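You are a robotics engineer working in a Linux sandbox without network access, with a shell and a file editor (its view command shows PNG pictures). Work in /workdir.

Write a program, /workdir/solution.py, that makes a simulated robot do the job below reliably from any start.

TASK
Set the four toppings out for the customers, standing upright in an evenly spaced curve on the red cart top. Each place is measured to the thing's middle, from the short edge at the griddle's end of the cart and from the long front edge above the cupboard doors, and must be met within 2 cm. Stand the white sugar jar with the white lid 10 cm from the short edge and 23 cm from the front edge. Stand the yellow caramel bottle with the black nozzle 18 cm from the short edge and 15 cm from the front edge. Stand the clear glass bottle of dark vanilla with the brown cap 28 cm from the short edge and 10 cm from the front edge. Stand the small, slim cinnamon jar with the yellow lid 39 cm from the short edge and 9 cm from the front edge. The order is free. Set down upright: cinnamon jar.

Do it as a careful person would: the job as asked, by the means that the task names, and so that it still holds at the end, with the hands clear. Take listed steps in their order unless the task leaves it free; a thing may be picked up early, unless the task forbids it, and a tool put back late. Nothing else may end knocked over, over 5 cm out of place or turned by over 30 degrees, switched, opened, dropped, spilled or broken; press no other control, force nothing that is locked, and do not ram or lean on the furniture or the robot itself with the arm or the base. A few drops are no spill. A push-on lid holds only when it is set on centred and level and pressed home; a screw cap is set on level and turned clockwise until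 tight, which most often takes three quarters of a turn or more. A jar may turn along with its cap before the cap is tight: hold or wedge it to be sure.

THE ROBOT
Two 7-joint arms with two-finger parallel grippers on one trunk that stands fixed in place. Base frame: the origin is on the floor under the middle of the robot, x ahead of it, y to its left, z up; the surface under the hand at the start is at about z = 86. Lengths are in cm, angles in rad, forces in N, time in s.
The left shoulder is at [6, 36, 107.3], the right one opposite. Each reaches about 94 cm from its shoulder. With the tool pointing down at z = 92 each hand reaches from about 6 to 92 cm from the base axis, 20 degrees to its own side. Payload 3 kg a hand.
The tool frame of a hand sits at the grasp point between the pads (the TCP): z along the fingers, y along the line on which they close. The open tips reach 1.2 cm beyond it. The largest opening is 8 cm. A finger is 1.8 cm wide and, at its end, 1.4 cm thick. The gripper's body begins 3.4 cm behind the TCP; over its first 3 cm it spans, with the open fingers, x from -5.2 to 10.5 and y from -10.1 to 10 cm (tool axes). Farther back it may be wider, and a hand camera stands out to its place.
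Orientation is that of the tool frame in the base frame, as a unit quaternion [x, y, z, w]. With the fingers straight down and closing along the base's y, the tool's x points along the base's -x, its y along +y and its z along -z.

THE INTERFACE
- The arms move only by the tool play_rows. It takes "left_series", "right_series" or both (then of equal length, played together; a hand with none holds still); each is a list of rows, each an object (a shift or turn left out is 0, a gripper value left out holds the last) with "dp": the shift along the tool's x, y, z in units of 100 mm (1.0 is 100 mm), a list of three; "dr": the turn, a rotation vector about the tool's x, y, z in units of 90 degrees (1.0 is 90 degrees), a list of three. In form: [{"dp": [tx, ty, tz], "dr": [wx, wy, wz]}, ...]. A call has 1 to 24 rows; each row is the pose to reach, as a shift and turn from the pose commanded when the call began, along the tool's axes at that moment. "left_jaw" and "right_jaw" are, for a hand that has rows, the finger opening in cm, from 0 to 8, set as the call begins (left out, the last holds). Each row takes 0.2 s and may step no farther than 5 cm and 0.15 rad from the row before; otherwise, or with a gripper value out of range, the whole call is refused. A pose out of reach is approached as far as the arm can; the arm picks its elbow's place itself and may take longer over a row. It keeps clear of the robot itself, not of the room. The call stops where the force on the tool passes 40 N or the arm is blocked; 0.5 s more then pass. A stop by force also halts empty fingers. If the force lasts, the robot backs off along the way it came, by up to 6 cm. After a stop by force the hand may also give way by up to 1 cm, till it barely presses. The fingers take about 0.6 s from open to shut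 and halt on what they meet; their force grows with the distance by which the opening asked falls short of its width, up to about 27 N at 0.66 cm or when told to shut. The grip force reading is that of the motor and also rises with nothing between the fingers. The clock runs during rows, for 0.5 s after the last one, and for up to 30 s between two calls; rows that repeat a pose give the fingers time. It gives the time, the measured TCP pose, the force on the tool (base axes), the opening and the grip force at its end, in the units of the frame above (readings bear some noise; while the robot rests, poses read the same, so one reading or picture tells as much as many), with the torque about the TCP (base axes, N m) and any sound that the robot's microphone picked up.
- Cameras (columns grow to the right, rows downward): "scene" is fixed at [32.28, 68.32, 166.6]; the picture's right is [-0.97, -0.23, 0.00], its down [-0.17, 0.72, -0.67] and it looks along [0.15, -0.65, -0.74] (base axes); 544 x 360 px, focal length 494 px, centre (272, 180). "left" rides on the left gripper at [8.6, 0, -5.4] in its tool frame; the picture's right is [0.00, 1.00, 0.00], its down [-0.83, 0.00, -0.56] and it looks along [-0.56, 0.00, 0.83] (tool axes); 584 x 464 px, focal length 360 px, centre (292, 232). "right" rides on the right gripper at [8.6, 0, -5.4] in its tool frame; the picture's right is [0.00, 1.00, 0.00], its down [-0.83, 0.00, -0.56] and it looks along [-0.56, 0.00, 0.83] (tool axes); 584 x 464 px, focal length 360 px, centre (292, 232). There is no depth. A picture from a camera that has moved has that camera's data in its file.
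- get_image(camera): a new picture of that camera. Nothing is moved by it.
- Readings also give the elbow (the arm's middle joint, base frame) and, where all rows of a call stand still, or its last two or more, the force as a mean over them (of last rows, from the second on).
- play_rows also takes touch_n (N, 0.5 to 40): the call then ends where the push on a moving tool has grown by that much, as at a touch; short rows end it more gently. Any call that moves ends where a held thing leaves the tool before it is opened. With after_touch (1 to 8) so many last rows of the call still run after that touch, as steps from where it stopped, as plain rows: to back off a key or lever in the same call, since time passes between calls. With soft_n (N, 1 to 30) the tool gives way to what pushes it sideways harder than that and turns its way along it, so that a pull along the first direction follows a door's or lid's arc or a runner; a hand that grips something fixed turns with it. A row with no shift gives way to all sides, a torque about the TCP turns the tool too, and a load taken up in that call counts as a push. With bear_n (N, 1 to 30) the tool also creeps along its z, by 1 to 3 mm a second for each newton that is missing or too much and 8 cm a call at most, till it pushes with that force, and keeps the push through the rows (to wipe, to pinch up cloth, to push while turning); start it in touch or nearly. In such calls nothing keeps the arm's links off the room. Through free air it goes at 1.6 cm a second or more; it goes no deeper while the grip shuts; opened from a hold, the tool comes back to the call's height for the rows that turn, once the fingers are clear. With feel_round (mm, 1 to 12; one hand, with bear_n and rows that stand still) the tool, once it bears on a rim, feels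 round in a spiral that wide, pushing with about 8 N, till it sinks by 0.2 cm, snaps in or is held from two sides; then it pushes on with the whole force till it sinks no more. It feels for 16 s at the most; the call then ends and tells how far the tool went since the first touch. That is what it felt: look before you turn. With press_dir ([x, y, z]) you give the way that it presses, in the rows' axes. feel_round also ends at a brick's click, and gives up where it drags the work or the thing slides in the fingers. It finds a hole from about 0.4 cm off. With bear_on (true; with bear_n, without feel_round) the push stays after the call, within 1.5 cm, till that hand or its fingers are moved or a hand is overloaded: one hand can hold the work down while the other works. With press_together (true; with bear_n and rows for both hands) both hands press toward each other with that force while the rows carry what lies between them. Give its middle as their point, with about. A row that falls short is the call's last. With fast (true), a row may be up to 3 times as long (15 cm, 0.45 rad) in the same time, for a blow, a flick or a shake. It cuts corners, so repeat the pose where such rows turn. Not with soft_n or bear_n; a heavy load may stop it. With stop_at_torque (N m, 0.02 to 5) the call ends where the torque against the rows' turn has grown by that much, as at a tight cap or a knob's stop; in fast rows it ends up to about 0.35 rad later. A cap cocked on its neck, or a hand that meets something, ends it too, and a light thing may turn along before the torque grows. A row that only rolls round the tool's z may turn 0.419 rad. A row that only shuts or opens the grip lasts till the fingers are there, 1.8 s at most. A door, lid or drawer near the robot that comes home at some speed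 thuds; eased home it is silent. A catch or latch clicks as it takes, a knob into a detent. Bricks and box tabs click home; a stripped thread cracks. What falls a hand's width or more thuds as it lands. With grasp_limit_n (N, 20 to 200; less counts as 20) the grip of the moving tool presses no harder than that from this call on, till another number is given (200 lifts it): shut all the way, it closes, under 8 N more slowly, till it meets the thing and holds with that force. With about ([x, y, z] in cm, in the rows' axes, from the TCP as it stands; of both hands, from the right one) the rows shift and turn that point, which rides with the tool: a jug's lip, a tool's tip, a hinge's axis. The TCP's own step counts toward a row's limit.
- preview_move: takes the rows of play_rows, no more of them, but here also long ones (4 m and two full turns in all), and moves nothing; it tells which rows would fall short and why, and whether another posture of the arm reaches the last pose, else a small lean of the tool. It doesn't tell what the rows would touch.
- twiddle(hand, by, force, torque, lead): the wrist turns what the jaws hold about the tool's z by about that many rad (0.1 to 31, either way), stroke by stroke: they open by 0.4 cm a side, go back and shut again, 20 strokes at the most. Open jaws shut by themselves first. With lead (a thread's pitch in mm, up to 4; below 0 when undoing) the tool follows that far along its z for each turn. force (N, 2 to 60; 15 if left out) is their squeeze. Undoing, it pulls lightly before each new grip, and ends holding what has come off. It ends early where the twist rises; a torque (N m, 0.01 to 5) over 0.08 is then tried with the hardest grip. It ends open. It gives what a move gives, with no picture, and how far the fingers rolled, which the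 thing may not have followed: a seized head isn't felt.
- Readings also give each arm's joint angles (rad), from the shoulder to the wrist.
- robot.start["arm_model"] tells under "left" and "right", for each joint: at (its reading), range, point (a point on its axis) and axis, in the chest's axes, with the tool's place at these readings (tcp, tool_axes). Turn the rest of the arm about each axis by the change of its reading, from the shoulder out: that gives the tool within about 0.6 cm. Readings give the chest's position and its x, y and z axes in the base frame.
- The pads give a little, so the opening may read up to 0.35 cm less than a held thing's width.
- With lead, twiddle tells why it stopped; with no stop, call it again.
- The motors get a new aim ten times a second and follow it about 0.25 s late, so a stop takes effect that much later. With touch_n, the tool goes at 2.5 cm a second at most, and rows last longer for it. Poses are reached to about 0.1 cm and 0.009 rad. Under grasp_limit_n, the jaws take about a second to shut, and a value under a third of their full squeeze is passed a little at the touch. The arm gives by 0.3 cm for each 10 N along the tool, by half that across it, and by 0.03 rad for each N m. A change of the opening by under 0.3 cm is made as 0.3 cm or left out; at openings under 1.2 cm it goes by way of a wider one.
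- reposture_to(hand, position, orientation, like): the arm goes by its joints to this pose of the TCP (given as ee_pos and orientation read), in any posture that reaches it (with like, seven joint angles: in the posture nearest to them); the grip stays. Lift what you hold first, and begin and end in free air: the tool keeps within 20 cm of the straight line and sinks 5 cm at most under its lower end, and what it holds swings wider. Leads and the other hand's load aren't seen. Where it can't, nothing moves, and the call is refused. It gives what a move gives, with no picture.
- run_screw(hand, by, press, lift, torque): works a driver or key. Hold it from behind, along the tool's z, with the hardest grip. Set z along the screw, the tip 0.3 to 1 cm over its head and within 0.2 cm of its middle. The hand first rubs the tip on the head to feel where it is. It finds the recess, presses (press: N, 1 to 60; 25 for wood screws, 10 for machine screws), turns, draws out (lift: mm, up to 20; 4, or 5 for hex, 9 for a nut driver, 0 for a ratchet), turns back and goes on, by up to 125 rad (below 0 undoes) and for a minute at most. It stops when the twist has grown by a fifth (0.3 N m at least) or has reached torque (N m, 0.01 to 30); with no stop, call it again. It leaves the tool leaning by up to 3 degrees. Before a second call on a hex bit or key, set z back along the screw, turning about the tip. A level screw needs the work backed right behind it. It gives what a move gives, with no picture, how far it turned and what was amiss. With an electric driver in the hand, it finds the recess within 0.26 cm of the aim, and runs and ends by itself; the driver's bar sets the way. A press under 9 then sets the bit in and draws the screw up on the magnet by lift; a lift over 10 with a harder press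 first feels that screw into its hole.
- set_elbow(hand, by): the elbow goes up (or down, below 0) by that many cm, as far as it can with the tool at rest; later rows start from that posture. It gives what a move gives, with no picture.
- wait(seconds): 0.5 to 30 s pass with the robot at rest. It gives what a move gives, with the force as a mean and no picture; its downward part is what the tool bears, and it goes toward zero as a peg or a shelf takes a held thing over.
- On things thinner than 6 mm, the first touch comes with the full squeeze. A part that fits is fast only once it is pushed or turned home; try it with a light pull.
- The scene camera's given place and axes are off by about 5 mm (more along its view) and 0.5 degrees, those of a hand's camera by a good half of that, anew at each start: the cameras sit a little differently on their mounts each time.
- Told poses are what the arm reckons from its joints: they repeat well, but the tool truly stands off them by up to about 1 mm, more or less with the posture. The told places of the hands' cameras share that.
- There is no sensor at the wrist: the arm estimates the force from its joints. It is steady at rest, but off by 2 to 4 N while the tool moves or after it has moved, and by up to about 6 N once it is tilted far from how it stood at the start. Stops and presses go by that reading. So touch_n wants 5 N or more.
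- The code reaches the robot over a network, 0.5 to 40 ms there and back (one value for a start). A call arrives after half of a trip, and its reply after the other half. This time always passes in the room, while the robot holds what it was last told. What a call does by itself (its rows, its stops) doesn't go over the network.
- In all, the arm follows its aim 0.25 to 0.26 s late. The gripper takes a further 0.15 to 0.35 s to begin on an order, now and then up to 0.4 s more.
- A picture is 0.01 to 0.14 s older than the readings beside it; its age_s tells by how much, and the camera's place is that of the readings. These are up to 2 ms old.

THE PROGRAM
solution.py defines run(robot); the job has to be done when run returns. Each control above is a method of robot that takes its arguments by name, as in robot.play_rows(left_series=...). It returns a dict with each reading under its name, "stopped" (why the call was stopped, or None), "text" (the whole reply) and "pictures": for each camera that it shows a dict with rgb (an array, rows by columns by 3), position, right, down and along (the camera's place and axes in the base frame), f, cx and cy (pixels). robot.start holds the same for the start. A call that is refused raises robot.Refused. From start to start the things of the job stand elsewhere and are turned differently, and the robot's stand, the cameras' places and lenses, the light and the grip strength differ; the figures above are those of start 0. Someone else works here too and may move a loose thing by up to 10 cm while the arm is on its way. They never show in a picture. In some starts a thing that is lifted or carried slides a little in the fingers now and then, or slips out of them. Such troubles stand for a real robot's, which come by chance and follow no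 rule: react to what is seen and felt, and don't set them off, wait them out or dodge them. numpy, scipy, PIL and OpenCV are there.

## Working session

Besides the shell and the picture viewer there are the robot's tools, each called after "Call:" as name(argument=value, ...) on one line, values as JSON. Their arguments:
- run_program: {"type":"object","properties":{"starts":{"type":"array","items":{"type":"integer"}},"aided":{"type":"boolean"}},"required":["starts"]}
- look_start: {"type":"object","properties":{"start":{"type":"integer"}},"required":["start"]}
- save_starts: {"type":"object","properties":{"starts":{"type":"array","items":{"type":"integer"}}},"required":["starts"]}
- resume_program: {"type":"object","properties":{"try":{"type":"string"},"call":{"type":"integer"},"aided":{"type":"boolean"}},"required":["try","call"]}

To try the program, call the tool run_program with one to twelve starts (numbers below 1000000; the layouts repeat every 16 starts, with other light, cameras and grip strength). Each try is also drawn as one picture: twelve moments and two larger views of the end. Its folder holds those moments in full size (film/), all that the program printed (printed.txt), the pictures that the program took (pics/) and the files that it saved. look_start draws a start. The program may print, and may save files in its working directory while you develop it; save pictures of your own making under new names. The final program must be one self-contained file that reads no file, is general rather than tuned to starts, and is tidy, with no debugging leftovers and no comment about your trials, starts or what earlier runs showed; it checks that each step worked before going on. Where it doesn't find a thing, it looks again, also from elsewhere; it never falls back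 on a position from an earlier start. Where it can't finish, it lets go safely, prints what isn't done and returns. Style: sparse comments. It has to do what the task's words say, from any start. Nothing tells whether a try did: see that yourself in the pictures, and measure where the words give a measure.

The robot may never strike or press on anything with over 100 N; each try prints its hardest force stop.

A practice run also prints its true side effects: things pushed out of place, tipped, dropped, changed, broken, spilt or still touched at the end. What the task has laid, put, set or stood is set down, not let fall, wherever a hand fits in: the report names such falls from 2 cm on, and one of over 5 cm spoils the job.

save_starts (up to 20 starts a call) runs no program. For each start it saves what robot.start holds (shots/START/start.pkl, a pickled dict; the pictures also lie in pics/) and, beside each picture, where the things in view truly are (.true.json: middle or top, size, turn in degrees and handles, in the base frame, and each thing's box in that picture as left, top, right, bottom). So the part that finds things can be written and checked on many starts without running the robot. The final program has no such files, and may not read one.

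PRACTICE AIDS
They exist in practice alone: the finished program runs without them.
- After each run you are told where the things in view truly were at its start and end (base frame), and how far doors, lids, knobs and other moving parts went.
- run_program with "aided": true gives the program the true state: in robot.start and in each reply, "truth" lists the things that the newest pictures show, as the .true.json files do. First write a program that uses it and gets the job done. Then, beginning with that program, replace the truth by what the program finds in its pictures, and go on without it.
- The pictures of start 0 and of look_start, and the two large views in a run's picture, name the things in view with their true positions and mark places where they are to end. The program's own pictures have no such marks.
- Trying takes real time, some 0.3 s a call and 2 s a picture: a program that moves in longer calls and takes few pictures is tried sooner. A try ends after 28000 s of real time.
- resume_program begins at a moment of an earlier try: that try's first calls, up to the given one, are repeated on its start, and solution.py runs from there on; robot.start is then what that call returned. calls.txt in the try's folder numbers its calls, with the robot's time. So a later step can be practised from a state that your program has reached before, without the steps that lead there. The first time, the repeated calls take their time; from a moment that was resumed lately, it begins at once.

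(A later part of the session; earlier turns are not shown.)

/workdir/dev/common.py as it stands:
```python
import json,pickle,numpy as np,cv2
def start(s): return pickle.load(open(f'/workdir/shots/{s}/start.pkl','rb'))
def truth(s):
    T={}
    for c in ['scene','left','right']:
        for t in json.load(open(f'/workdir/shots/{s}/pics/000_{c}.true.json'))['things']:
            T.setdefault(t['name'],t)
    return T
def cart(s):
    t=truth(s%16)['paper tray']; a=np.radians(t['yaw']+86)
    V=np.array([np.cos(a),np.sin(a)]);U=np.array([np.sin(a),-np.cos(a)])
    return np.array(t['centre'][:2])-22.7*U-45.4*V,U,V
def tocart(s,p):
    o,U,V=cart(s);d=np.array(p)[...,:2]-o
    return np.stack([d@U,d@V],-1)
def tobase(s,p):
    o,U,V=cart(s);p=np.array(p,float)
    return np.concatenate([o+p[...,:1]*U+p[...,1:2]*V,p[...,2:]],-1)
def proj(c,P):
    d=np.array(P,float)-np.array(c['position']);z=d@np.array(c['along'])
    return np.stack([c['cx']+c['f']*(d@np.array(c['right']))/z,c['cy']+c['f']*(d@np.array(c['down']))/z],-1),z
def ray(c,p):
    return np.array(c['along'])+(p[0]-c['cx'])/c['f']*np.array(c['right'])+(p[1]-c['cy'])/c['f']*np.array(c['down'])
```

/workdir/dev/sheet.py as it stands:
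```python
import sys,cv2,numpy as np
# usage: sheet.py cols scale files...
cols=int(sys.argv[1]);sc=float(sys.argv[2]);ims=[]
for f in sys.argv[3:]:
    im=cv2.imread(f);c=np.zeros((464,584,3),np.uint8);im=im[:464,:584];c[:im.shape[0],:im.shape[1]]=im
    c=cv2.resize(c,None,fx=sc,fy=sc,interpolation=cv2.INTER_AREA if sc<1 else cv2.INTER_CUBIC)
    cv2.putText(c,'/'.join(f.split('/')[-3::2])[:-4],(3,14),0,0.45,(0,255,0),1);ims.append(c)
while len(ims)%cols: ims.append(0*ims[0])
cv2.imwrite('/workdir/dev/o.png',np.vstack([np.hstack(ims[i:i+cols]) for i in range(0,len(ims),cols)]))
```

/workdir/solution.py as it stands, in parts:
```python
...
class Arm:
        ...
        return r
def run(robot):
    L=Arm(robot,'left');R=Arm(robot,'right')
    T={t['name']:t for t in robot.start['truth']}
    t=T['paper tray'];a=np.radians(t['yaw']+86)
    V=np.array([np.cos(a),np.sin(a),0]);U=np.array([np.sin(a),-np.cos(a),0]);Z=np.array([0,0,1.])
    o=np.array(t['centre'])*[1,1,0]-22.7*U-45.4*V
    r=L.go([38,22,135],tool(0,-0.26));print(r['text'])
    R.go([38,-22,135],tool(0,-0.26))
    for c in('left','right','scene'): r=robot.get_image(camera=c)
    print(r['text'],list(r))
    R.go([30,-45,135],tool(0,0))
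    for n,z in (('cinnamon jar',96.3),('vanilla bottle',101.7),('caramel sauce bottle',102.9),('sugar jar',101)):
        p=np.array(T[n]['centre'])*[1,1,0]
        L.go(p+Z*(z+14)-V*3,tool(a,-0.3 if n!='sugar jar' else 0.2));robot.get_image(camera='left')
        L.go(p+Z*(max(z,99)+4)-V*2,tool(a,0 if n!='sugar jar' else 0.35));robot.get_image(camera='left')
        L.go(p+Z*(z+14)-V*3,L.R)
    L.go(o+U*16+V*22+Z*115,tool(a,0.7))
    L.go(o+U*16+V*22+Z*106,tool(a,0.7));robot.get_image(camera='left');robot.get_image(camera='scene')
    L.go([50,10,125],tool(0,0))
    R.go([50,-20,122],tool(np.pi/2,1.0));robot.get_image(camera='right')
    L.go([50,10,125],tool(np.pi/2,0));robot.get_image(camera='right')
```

View /workdir/dev/o.png

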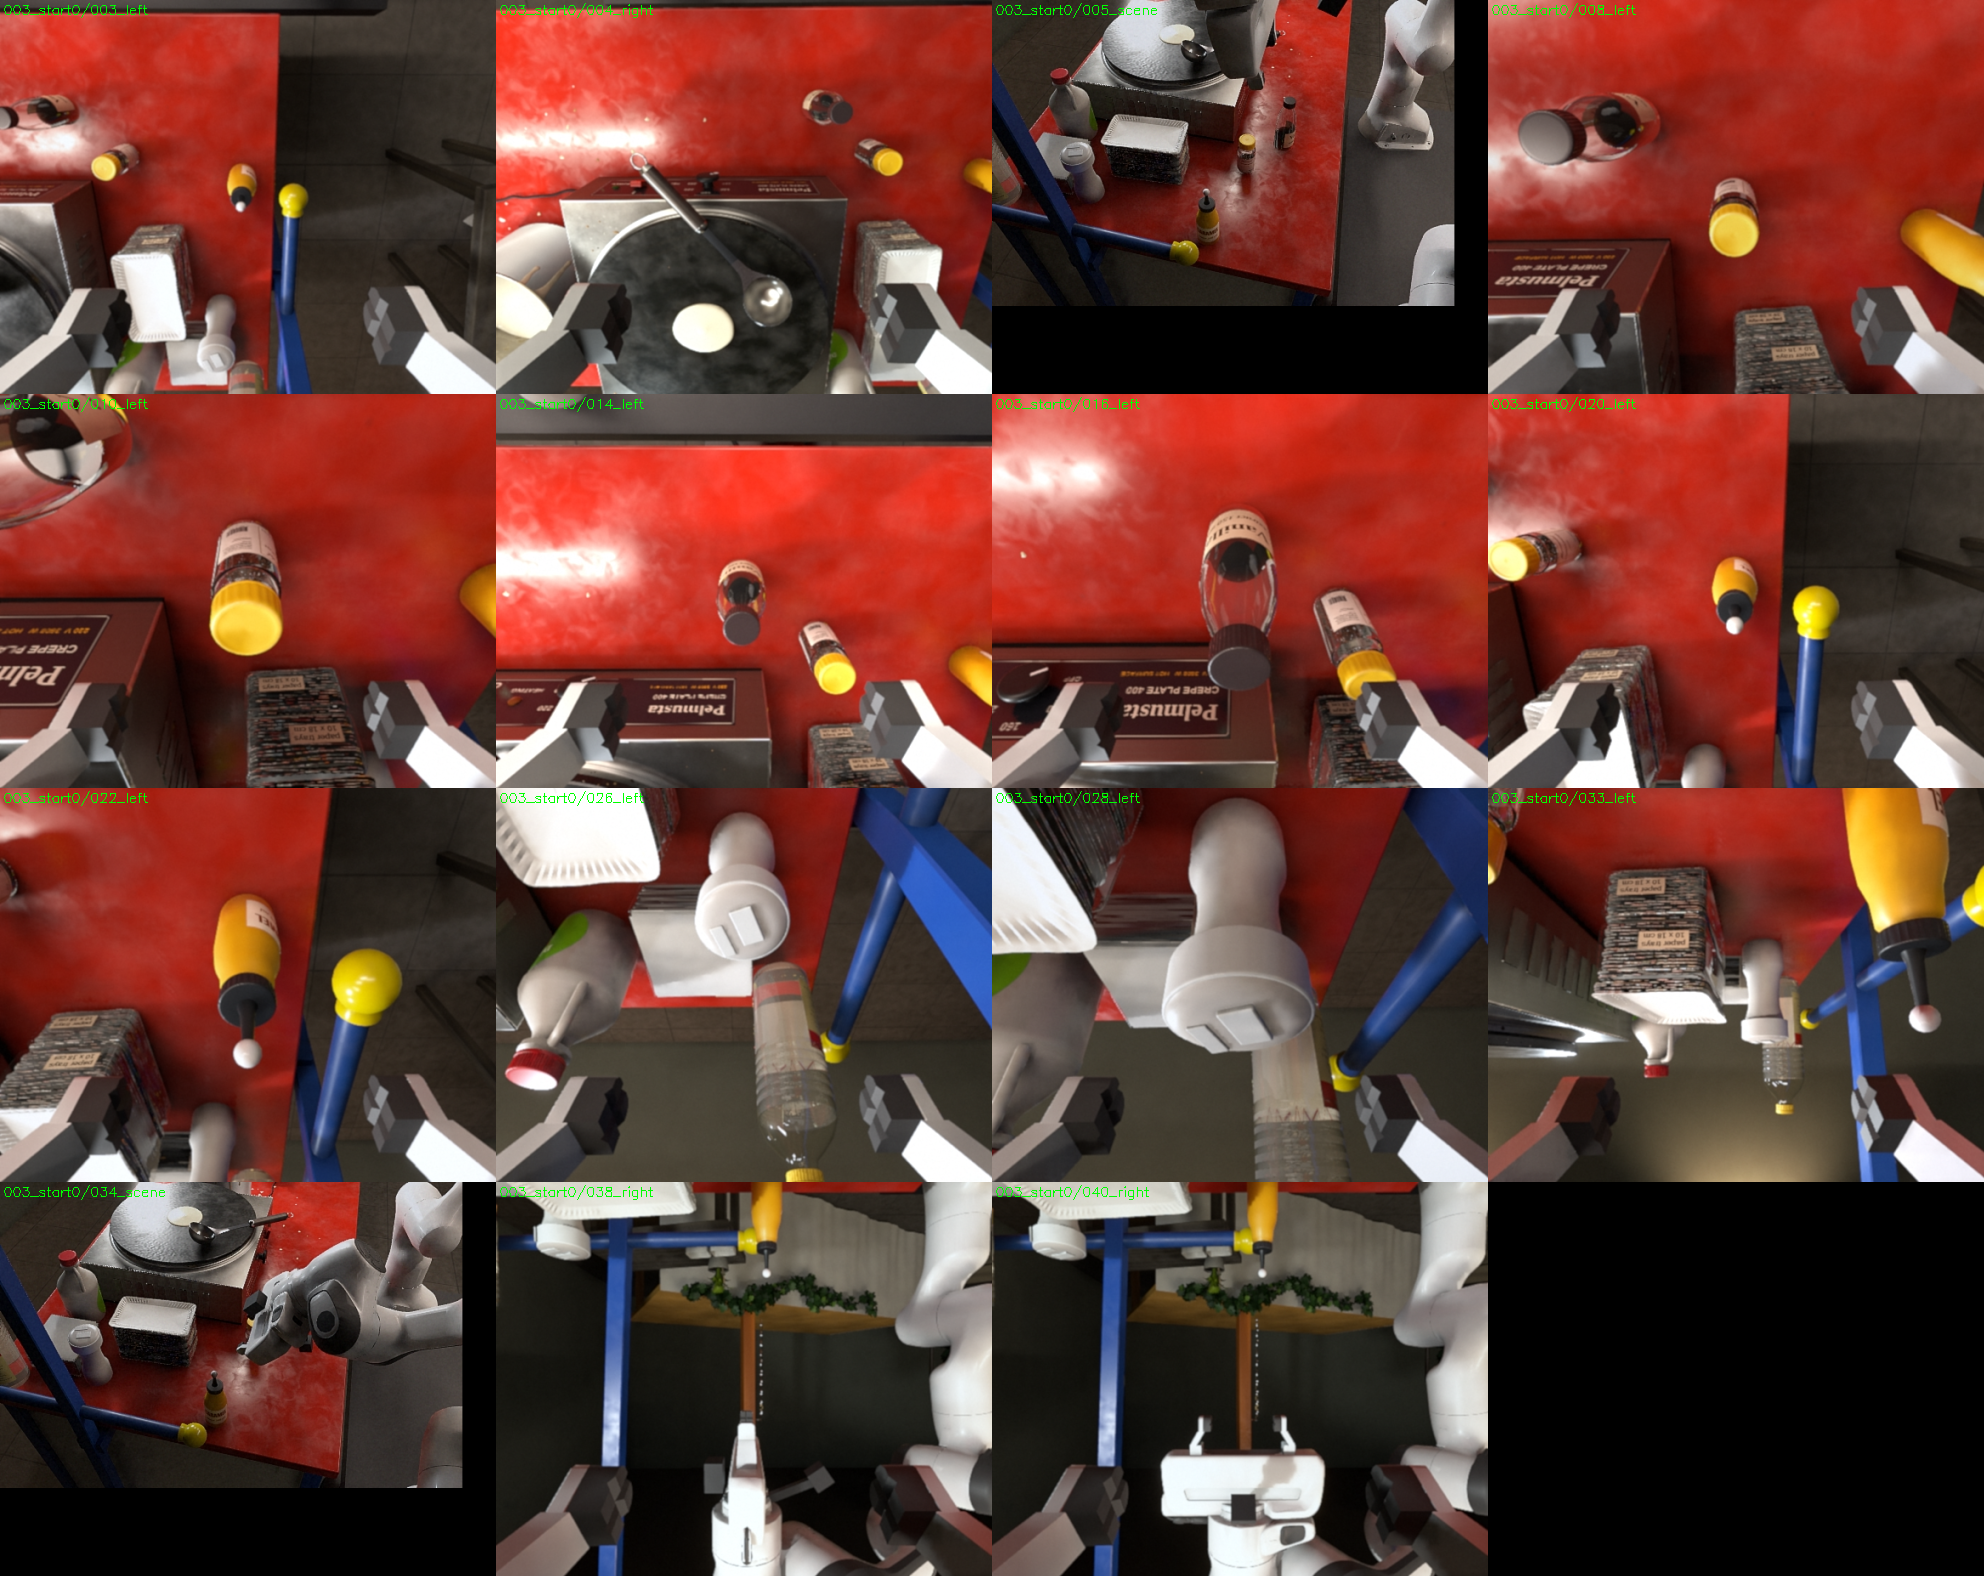

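```bash
cd /workdir/dev; cat >> common.py <<'E'
def load(f):
    c=json.load(open(f+'.json'));c={k:np.array(v) if isinstance(v,list) else v for k,v in c.items()}
    c['rgb']=cv2.imread(f+'.png')[:,:,::-1].copy();return c
def rect(c,O,A,B,ar,br,ppc=30,grid=True):
    a=np.arange(ar[0],ar[1],1/ppc);b=np.arange(br[1],br[0],-1/ppc)
    P=np.array(O)+a[None,:,None]*np.array(A)+b[:,None,None]*np.array(B)
    q,z=proj(c,P);im=cv2.remap(c['rgb'][:,:,::-1].copy(),q[...,0].astype('f'),q[...,1].astype('f'),cv2.INTER_CUBIC)
    im=(255*(im/255)**0.7).astype('uint8')
    if grid:
        for x in range(int(np.ceil(ar[0])),int(ar[1])):
            for y in range(int(np.ceil(br[0])),int(br[1])+1):
                cv2.circle(im,(int((x-ar[0])*ppc),int((br[1]-y)*ppc)),1,(0,255,0) if x else (255,255,0),-1)
        for y in range(int(br[0]),int(br[1]),2): cv2.putText(im,str(y),(0,int((br[1]-y)*ppc)+4),0,0.4,(0,255,0),1)
    return im
E
python3 - <<'E'
from common import *
d='/workdir/runs/003_start0/pics/';T=truth(0);ims=[]
for n,f in (('cinnamon jar','010_left'),('vanilla bottle','016_left'),('caramel sauce bottle','033_left'),('caramel sauce bottle','022_left'),('sugar jar','033_left')):
    c=load(d+f);p=np.r_[T[n]['centre'][:2],86];v=p-c['position'];A=np.array([v[1],-v[0],0]);A/=np.linalg.norm(A)
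    ims.append(rect(c,p,A,[0,0,1],(-4,4),(-2,18)))
c=load(d+'038_right');ims.append(rect(c,[50,10,125],[-1,0,0],[0,0,1],(-7,13),(-2,18)))
cv2.imwrite('o.png',np.hstack(ims))
# post: intersect rays with plane u=-1.8
def onplane(s,c,p,u):
    o,U,V=cart(s);r=ray(c,p);C=c['position'];t=(u-(C[:2]-o)@U)/(r[:2]@U);P=C+t*r;return np.round(np.r_[tocart(s,P),P[2]],1)
im=c['rgb'].astype(int)
for y in (20,100,150,200,250,300,450):
    xs=np.where((im[y,:,2]>im[y,:,0]*1.4+8)&(np.arange(584)<200))[0]
    if len(xs): print(y,onplane(0,c,(xs.min(),y),-0.5),onplane(0,c,(xs.max(),y),-3.3))
E
```

```text
100 [-0.5 55.8 98.1] [-3.3 52.1 97.2]
150 [ -0.5  56.1 106.1] [ -3.3  52.2 105.5]
200 [ -0.5  56.4 114.1] [ -3.3  52.6 113.9]
250 [ -0.5  56.8 122.1] [ -3.3  53.  122.3]
300 [ -0.5  57.1 130.2] [ -3.3  53.3 130.8]
450 [ -0.5  58.4 154.9] [ -3.3  54.5 156.7]
```

View /workdir/dev/o.png

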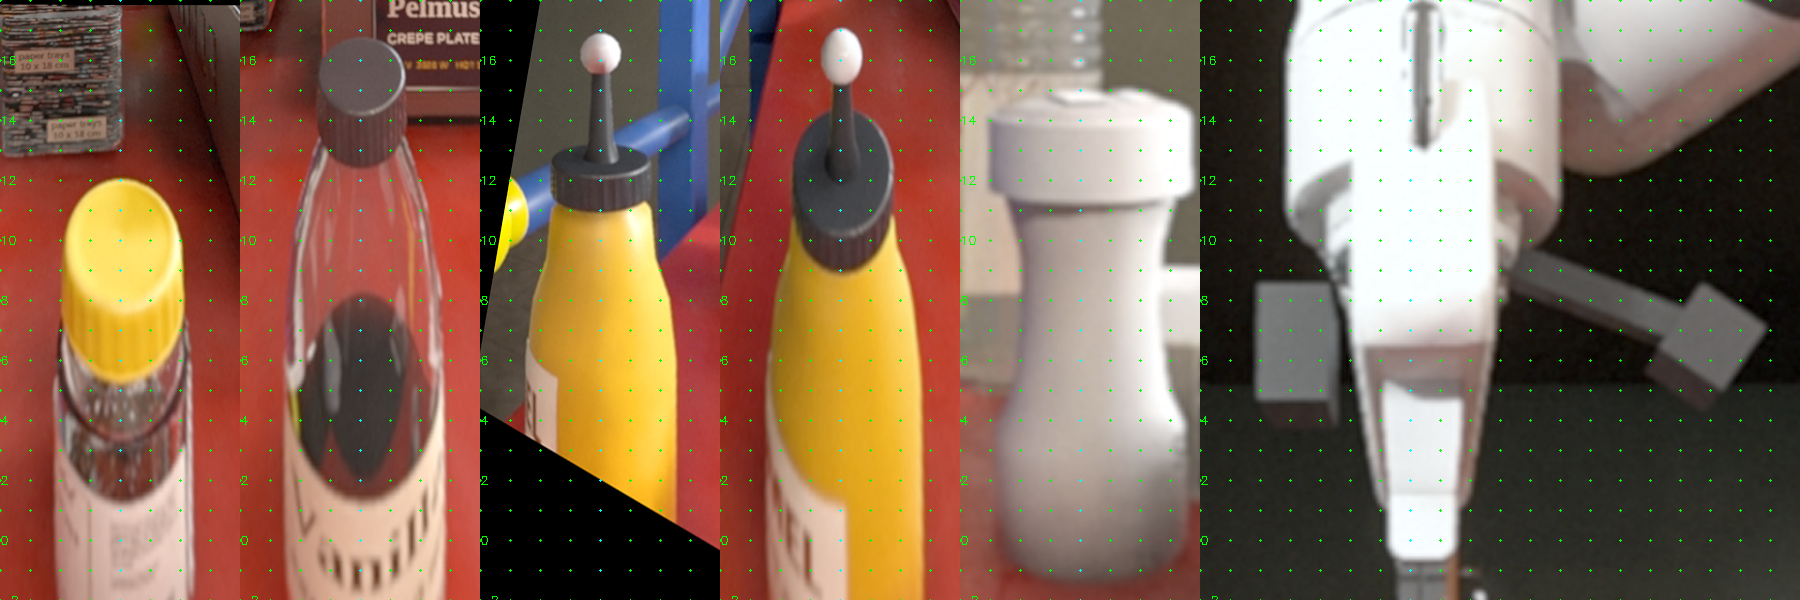

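```bash
cd /workdir
cat > dev/kin1.py <<'E'
from common import *
import re,ast
from scipy.spatial.transform import Rotation as Rot
DOWN=Rot.from_quat([0,1,0,0])
def tool(yaw,tilt): return Rot.from_euler('z',yaw)*Rot.from_euler('y',-tilt)*DOWN
def fk(m,q):
    R=np.eye(3);t=np.array([0,0,107.3]);A=[];P=[]
    for i in range(7):
        a=np.array(m['axis'][i]);a/=np.linalg.norm(a);p=np.array(m['point'][i])
        A.append(R@a);P.append(R@p+t)
        Ri=Rot.from_rotvec(a*(q[i]-m['at'][i])).as_matrix()
        t=t+R@(p-Ri@p);R=R@Ri
    x=R@m['tcp']+t;A=np.array(A);P=np.array(P)
    return x,Rot.from_matrix(R@np.array(m['tool_axes']).T),np.vstack([np.cross(A,x-P).T/100,A.T])
def go(m,q,p,R):
    q=np.array(q);p0,R0,_=fk(m,q);rv=(R0.inv()*R).as_rotvec()
    for k in np.linspace(0,1,21)[1:]:
        for it in range(3):
            x,Rx,J=fk(m,q);e=np.r_[(p0+(p-p0)*k-x)/100,(R0*Rot.from_rotvec(rv*k)*Rx.inv()).as_rotvec()]
            q=q+J.T@np.linalg.solve(J@J.T+1e-5*np.eye(6),e)
    return q
np.set_printoptions(precision=2,suppress=True)
d=start(0);T=truth(0);o=np.array([20,28,0.]);V=np.array([1.,0,0]);U=np.array([0,-1.,0]);Z=np.array([0,0,1.])
seq=[('left',[38,22,135],tool(0,-.26)),('right',[38,-22,135],tool(0,-.26)),('right',[30,-45,135],tool(0,0))]
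for n,z in (('cinnamon jar',96.3),('vanilla bottle',101.7),('caramel sauce bottle',102.9),('sugar jar',101)):
    p=np.array(T[n]['centre'])*[1,1,0];R=tool(0,0 if n!='sugar jar' else 0.35)
    seq+=[('left',p+Z*(z+14)-V*3,tool(0,-0.3 if n!='sugar jar' else 0.2)),('left',p+Z*(max(z,99)+4)-V*2,R),('left',p+Z*(z+14)-V*3,R)]
seq+=[('left',o+U*16+V*22+Z*115,tool(0,.7)),('left',o+U*16+V*22+Z*106,tool(0,.7)),('left',[50,10,125],tool(0,0)),('right',[50,-20,122],tool(np.pi/2,1))]
lines=[l for l in open('/workdir/runs/003_start0/printed.txt') if ' err ' in l]
q={h:d['arm_model'][h]['at'] for h in ('left','right')}
for (h,p,R),l in zip(seq,lines):
    real=np.array(ast.literal_eval(re.findall(r'\[[^\]]*\]',l)[2]))
    print(h,go(d['arm_model'][h],q[h],np.array(p),R)-real);q[h]=real
E
cd dev; python3 kin1.py; cd ..; python3 - <<'E'
s=open('solution.py').read()
s=s[:s.index('def run')]+'''
def run(robot):
    L=Arm(robot,'left')
    r=robot.preview_move(left_series=[{'dp':[1,0,-1]},{'dp':[-6,0,-1]},{'dp':[4,1,1]},{'dp':[0,-4,-1]}]);print(r)
    r=robot.preview_move(left_series=[{'dp':[1,0,-1]}]);print(r)
    r=robot.reposture_to(hand='left',position=[35,40,130],orientation=[0,1,0,0],like=[0,-0.5,0,1.9,0,1.8,0]);print(r['text'][:300])
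    print([k for k in dir(robot) if k[0]!='_'])
'''
open('solution.py','w').write(s)
E
```

```text
left [ 0.    0.01  0.   -0.01 -0.    0.01  0.  ]
right [ 0.01  0.   -0.01 -0.    0.    0.01 -0.  ]
right [-0.01  0.    0.01 -0.    0.   -0.   -0.01]
left [-0.  0.  0.  0.  0. -0.  0.]
left [-0.   -0.    0.    0.    0.   -0.01 -0.  ]
left [-0.    0.    0.   -0.01 -0.    0.    0.  ]
left [-0.    0.01 -0.   -0.01  0.    0.   -0.  ]
left [-0.  0.  0. -0.  0.  0. -0.]
left [-0.  0.  0. -0.  0.  0. -0.]
left [ 0.    0.   -0.   -0.   -0.    0.    0.01]
left [ 0.  0. -0. -0. -0. -0.  0.]
left [ 0.  0.  0. -0. -0.  0.  0.]
left [ 0.   -0.   -0.    0.   -0.   -0.01  0.  ]
left [-0. -0.  0. -0. -0. -0.  0.]
left [ 0.  0.  0. -0. -0. -0.  0.]
left [ 0.01 -0.   -0.01 -0.   -0.    0.   -0.  ]
left [ 0.01  0.   -0.01 -0.   -0.    0.   -0.  ]
left [ 0.  0. -0. -0. -0.  0.  0.]
right [ 0.    0.    0.   -0.    0.01  0.   -0.01]
```

Call:
run_program(starts=[0], aided=true)

```text
start 0: the program ran to its end; ended at 2 s after 3 calls; force stops 0; side effects: none; picture: runs/004_start0/film.png
truly, at the start (base frame, cm): vanilla bottle middle [34.6, -9.8, 93.7], turned -85.0 degrees; cart front strip top [32.0, -86.0, 86.0], turned -90.0 degrees; caramel sauce bottle middle [46.6, 21.2, 92.1], turned -165.0 degrees; sugar jar middle [76.6, 16.5, 92.8], turned 21.0 degrees; cinnamon jar middle [42.6, 0.0, 91.0], turned -166.0 degrees; black nozzle cap middle [46.6, 21.2, 100.2], turned -165.0 degrees; ladle middle [51.3, -27.0, 104.6], turned -140.0 degrees; brown vanilla cap middle [34.6, -9.8, 100.9], turned -85.0 degrees; lid middle [42.6, 0.0, 95.4], turned -166.0 degrees; paper tray middle [65.4, 5.3, 98.1], turned -86.0 degrees; paper tray middle [65.4, 5.3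, 97.9], turned -86.0 degrees; paper tray middle [65.4, 5.3, 97.7], turned -86.0 degrees; paper tray middle [65.4, 5.3, 97.5], turned -86.0 degrees; paper tray middle [65.4, 5.3, 97.3], turned -86.0 degrees; paper tray middle [65.4, 5.3, 97.1], turned -86.0 degrees; white sugar lid middle [76.6, 16.5, 99.4], turned 21.0 degrees
truly, at the end (base frame, cm): caramel sauce bottle middle [46.6, 21.2, 92.1], turned -165.0 degrees; sugar jar middle [76.6, 16.5, 92.8], turned 21.0 degrees; ladle middle [51.3, -27.0, 104.6], turned -140.0 degrees; thermostat dial middle [45.7, -28.5, 93.3], turned to 0.0 degrees (shut 0.0, open 240.0); paper tray middle [65.4, 5.3, 98.1], turned -86.0 degrees; paper tray middle [65.4, 5.3, 97.9], turned -86.0 degrees; paper tray middle [65.4, 5.3, 97.7], turned -86.0 degrees; paper tray middle [65.4, 5.3, 97.5], turned -86.0 degrees; paper tray middle [65.4, 5.3, 97.3], turned -86.0 degrees; paper tray middle [65.4, 5.3, 97.1], turned -86.0 degrees; crepe griddle middle [68.6, -28.5, 94.2], turned -90.0 degrees; paper tray pack middle [65.4, 5.3, 94.0], turned -86.0 degrees; paper tray pack middle [65.4, 5.3, 88.7], turned -86.0 degrees; red syrup cap middle [88.5, -1.7, 104.9], turned 18.0 degrees; black nozzle cap middle [46.6, 21.2, 100.2], turned -165.0 degrees; white sugar lid middle [76.6, 16.5, 99.4], turned 21.0 degrees
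truly, parts that move: thermostat dial turns from 0 (shut) to 240 (open) degrees: 0 at the start, 0 to 0 on the way, 0 at the end
', 'every row is in reach': '', 'truth': [{'name': 'vanilla bottle', 'centre': [34.6, -9.8, 93.7], 'size': [5.0, 5.0, 15.4], 'yaw': -85.0, 'tilt': 0, 'foot_top_z': [86.0, 101.4]}, {'name': 'cart front strip', 'top': [32.0, -86.0, 86.0], 'size': [220.0, 24.0], 'yaw': -90.0}, {'name': 'caramel sauce bottle', 'centre': [46.6, 21.2, 92.1], 'size': [4.9, 4.9, 12.2], 'yaw': -165.0, 'tilt': 0, 'foot_top_z': [86.0, 98.2]}, {'name': 'sugar jar', 'centre': [76.6, 16.5, 92.8], 'size': [6.4, 6.4, 13.5], 'yaw': 21.0, 'tilt': 0, 'foot_top_z': [86.0, 99.5]}, {'name': 'cinnamon jar', 'centre': [42.6, 0.0, 91.0], 'size': [4.3, 4.3, 10.0], 'yaw': -166.0, 'tilt': 0, 'foot_top_z': [86.0, 96.0]}, {'name': 'black nozzle cap', 'centre': [46.6, 21.2, 100.2], 'size': [3.3, 3.3, 5.2], 'yaw': -165.0, 'tilt': 0, 'foot_top_z': [97.6, 102.9]}, {'name': 'ladle', 'centre': [51.3, -27.0, 104.6], 'size': [31.1, 7.2, 5.1], 'yaw': -140.0, 'tilt': 3, 'foot_top_z': [101.5, 107.7]}, {'name': 'brown vanilla cap', 'centre': [34.6, -9.8, 100.9], 'size': [2.9, 2.9, 1.6], 'yaw': -85.0, 'tilt': 0, 'foot_top_z': [100.1, 101.7]}, {'name': 'lid', 'centre': [42.6, 0.0, 95.4], 'size': [3.9, 3.9, 1.8], 'yaw': -166.0, 'tilt': 0, 'foot_top_z': [94.5, 96.3]}, {'name': 'paper tray', 'centre': [65.4, 5.3, 98.1], 'size': [10.0, 18.0, 0.8], 'yaw': -86.0, 'tilt': 0, 'foot_top_z': [97.7, 98.5]}, {'name': 'paper tray', 'centre': [65.4, 5.3, 97.9], 'size': [10.0, 18.0, 0.8], 'yaw': -86.0, 'tilt': 0, 'foot_top_z': [97.5, 98.3]}, {'name': 'paper tray', 'centre': [65.4, 5.3, 97.7], 'size': [10.0, 18.0, 0.8], 'yaw': -86.0, 'tilt': 0, 'foot_top_z': [97.3, 98.1]}, {'name': 'paper tray', 'centre': [65.4, 5.3,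 97.5], 'size': [10.0, 18.0, 0.8], 'yaw': -86.0, 'tilt': 0, 'foot_top_z': [97.1, 97.9]}, {'name': 'paper tray', 'centre': [65.4, 5.3, 97.3], 'size': [10.0, 18.0, 0.8], 'yaw': -86.0, 'tilt': 0, 'foot_top_z': [96.9, 97.7]}, {'name': 'paper tray', 'centre': [65.4, 5.3, 97.1], 'size': [10.0, 18.0, 0.8], 'yaw': -86.0, 'tilt': 0, 'foot_top_z': [96.7, 97.5]}, {'name': 'white sugar lid', 'centre': [76.6, 16.5, 99.4], 'size': [6.7, 6.7, 3.1], 'yaw': 21.0, 'tilt': 0, 'foot_top_z': [97.9, 101.0]}], 'pictures': {}}
t: 1.7
left_ee_pos: [34.99, 40.06, 130.0]
left_orientation: [-0.002, 1.0, 0.0, 0.002]
left_contact_force: [0.4, 0.0, 0.7]
left_wrist_torque: [0.09, -0.06, -0.02]
left_finger_gap: 7.99
left_finger_force: 0.0
left_joint angles: [-0.147, -0.764, 0.003, 2.159, 0.003, 1.744, -0.14]
left_elbow: [-9.8, 33.
['Refused', 'start']
```

```bash
cd /workdir; sed "s/'truth'.*//" runs/004_start0/printed.txt | head -2 | cut -c1-1500; cd dev; python3 - <<'E'
from common import *
d='/workdir/runs/003_start0/pics/'
o,U,V=cart(0);O=np.r_[o,0];U=np.r_[U,0];V=np.r_[V,0]
ims=[rect(load(d+f),O+[0,0,z],U,V,(-8,42),(28,88),ppc=10,grid=False) for f,z in (('026_left',90),('003_left',90),('026_left',98.5))]
for im in ims:
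    for u in range(-5,42,5):
        for v in range(30,88,5): cv2.circle(im,((u+8)*10,(88-v)*10),2,(0,255,0) if u%10 or v%10 else (255,255,0),-1)
cv2.imwrite('o.png',np.hstack(ims))
E
```

```text
{'stopped': None, 'text': 'left hand would fall short: row 2, 3, 4 (row 2: the arm is stretched; short by 35.7 cm and 0.0 rad; no clear posture reaches the last pose from here)', 'left hand would fall short': 'row 2, 3, 4 (row 2: the arm is stretched; short by 35.7 cm and 0.0 rad; no clear posture reaches the last pose from here)', 
{'stopped': None, 'text': 'every row is in reach', 'every row is in reach': '', 
```

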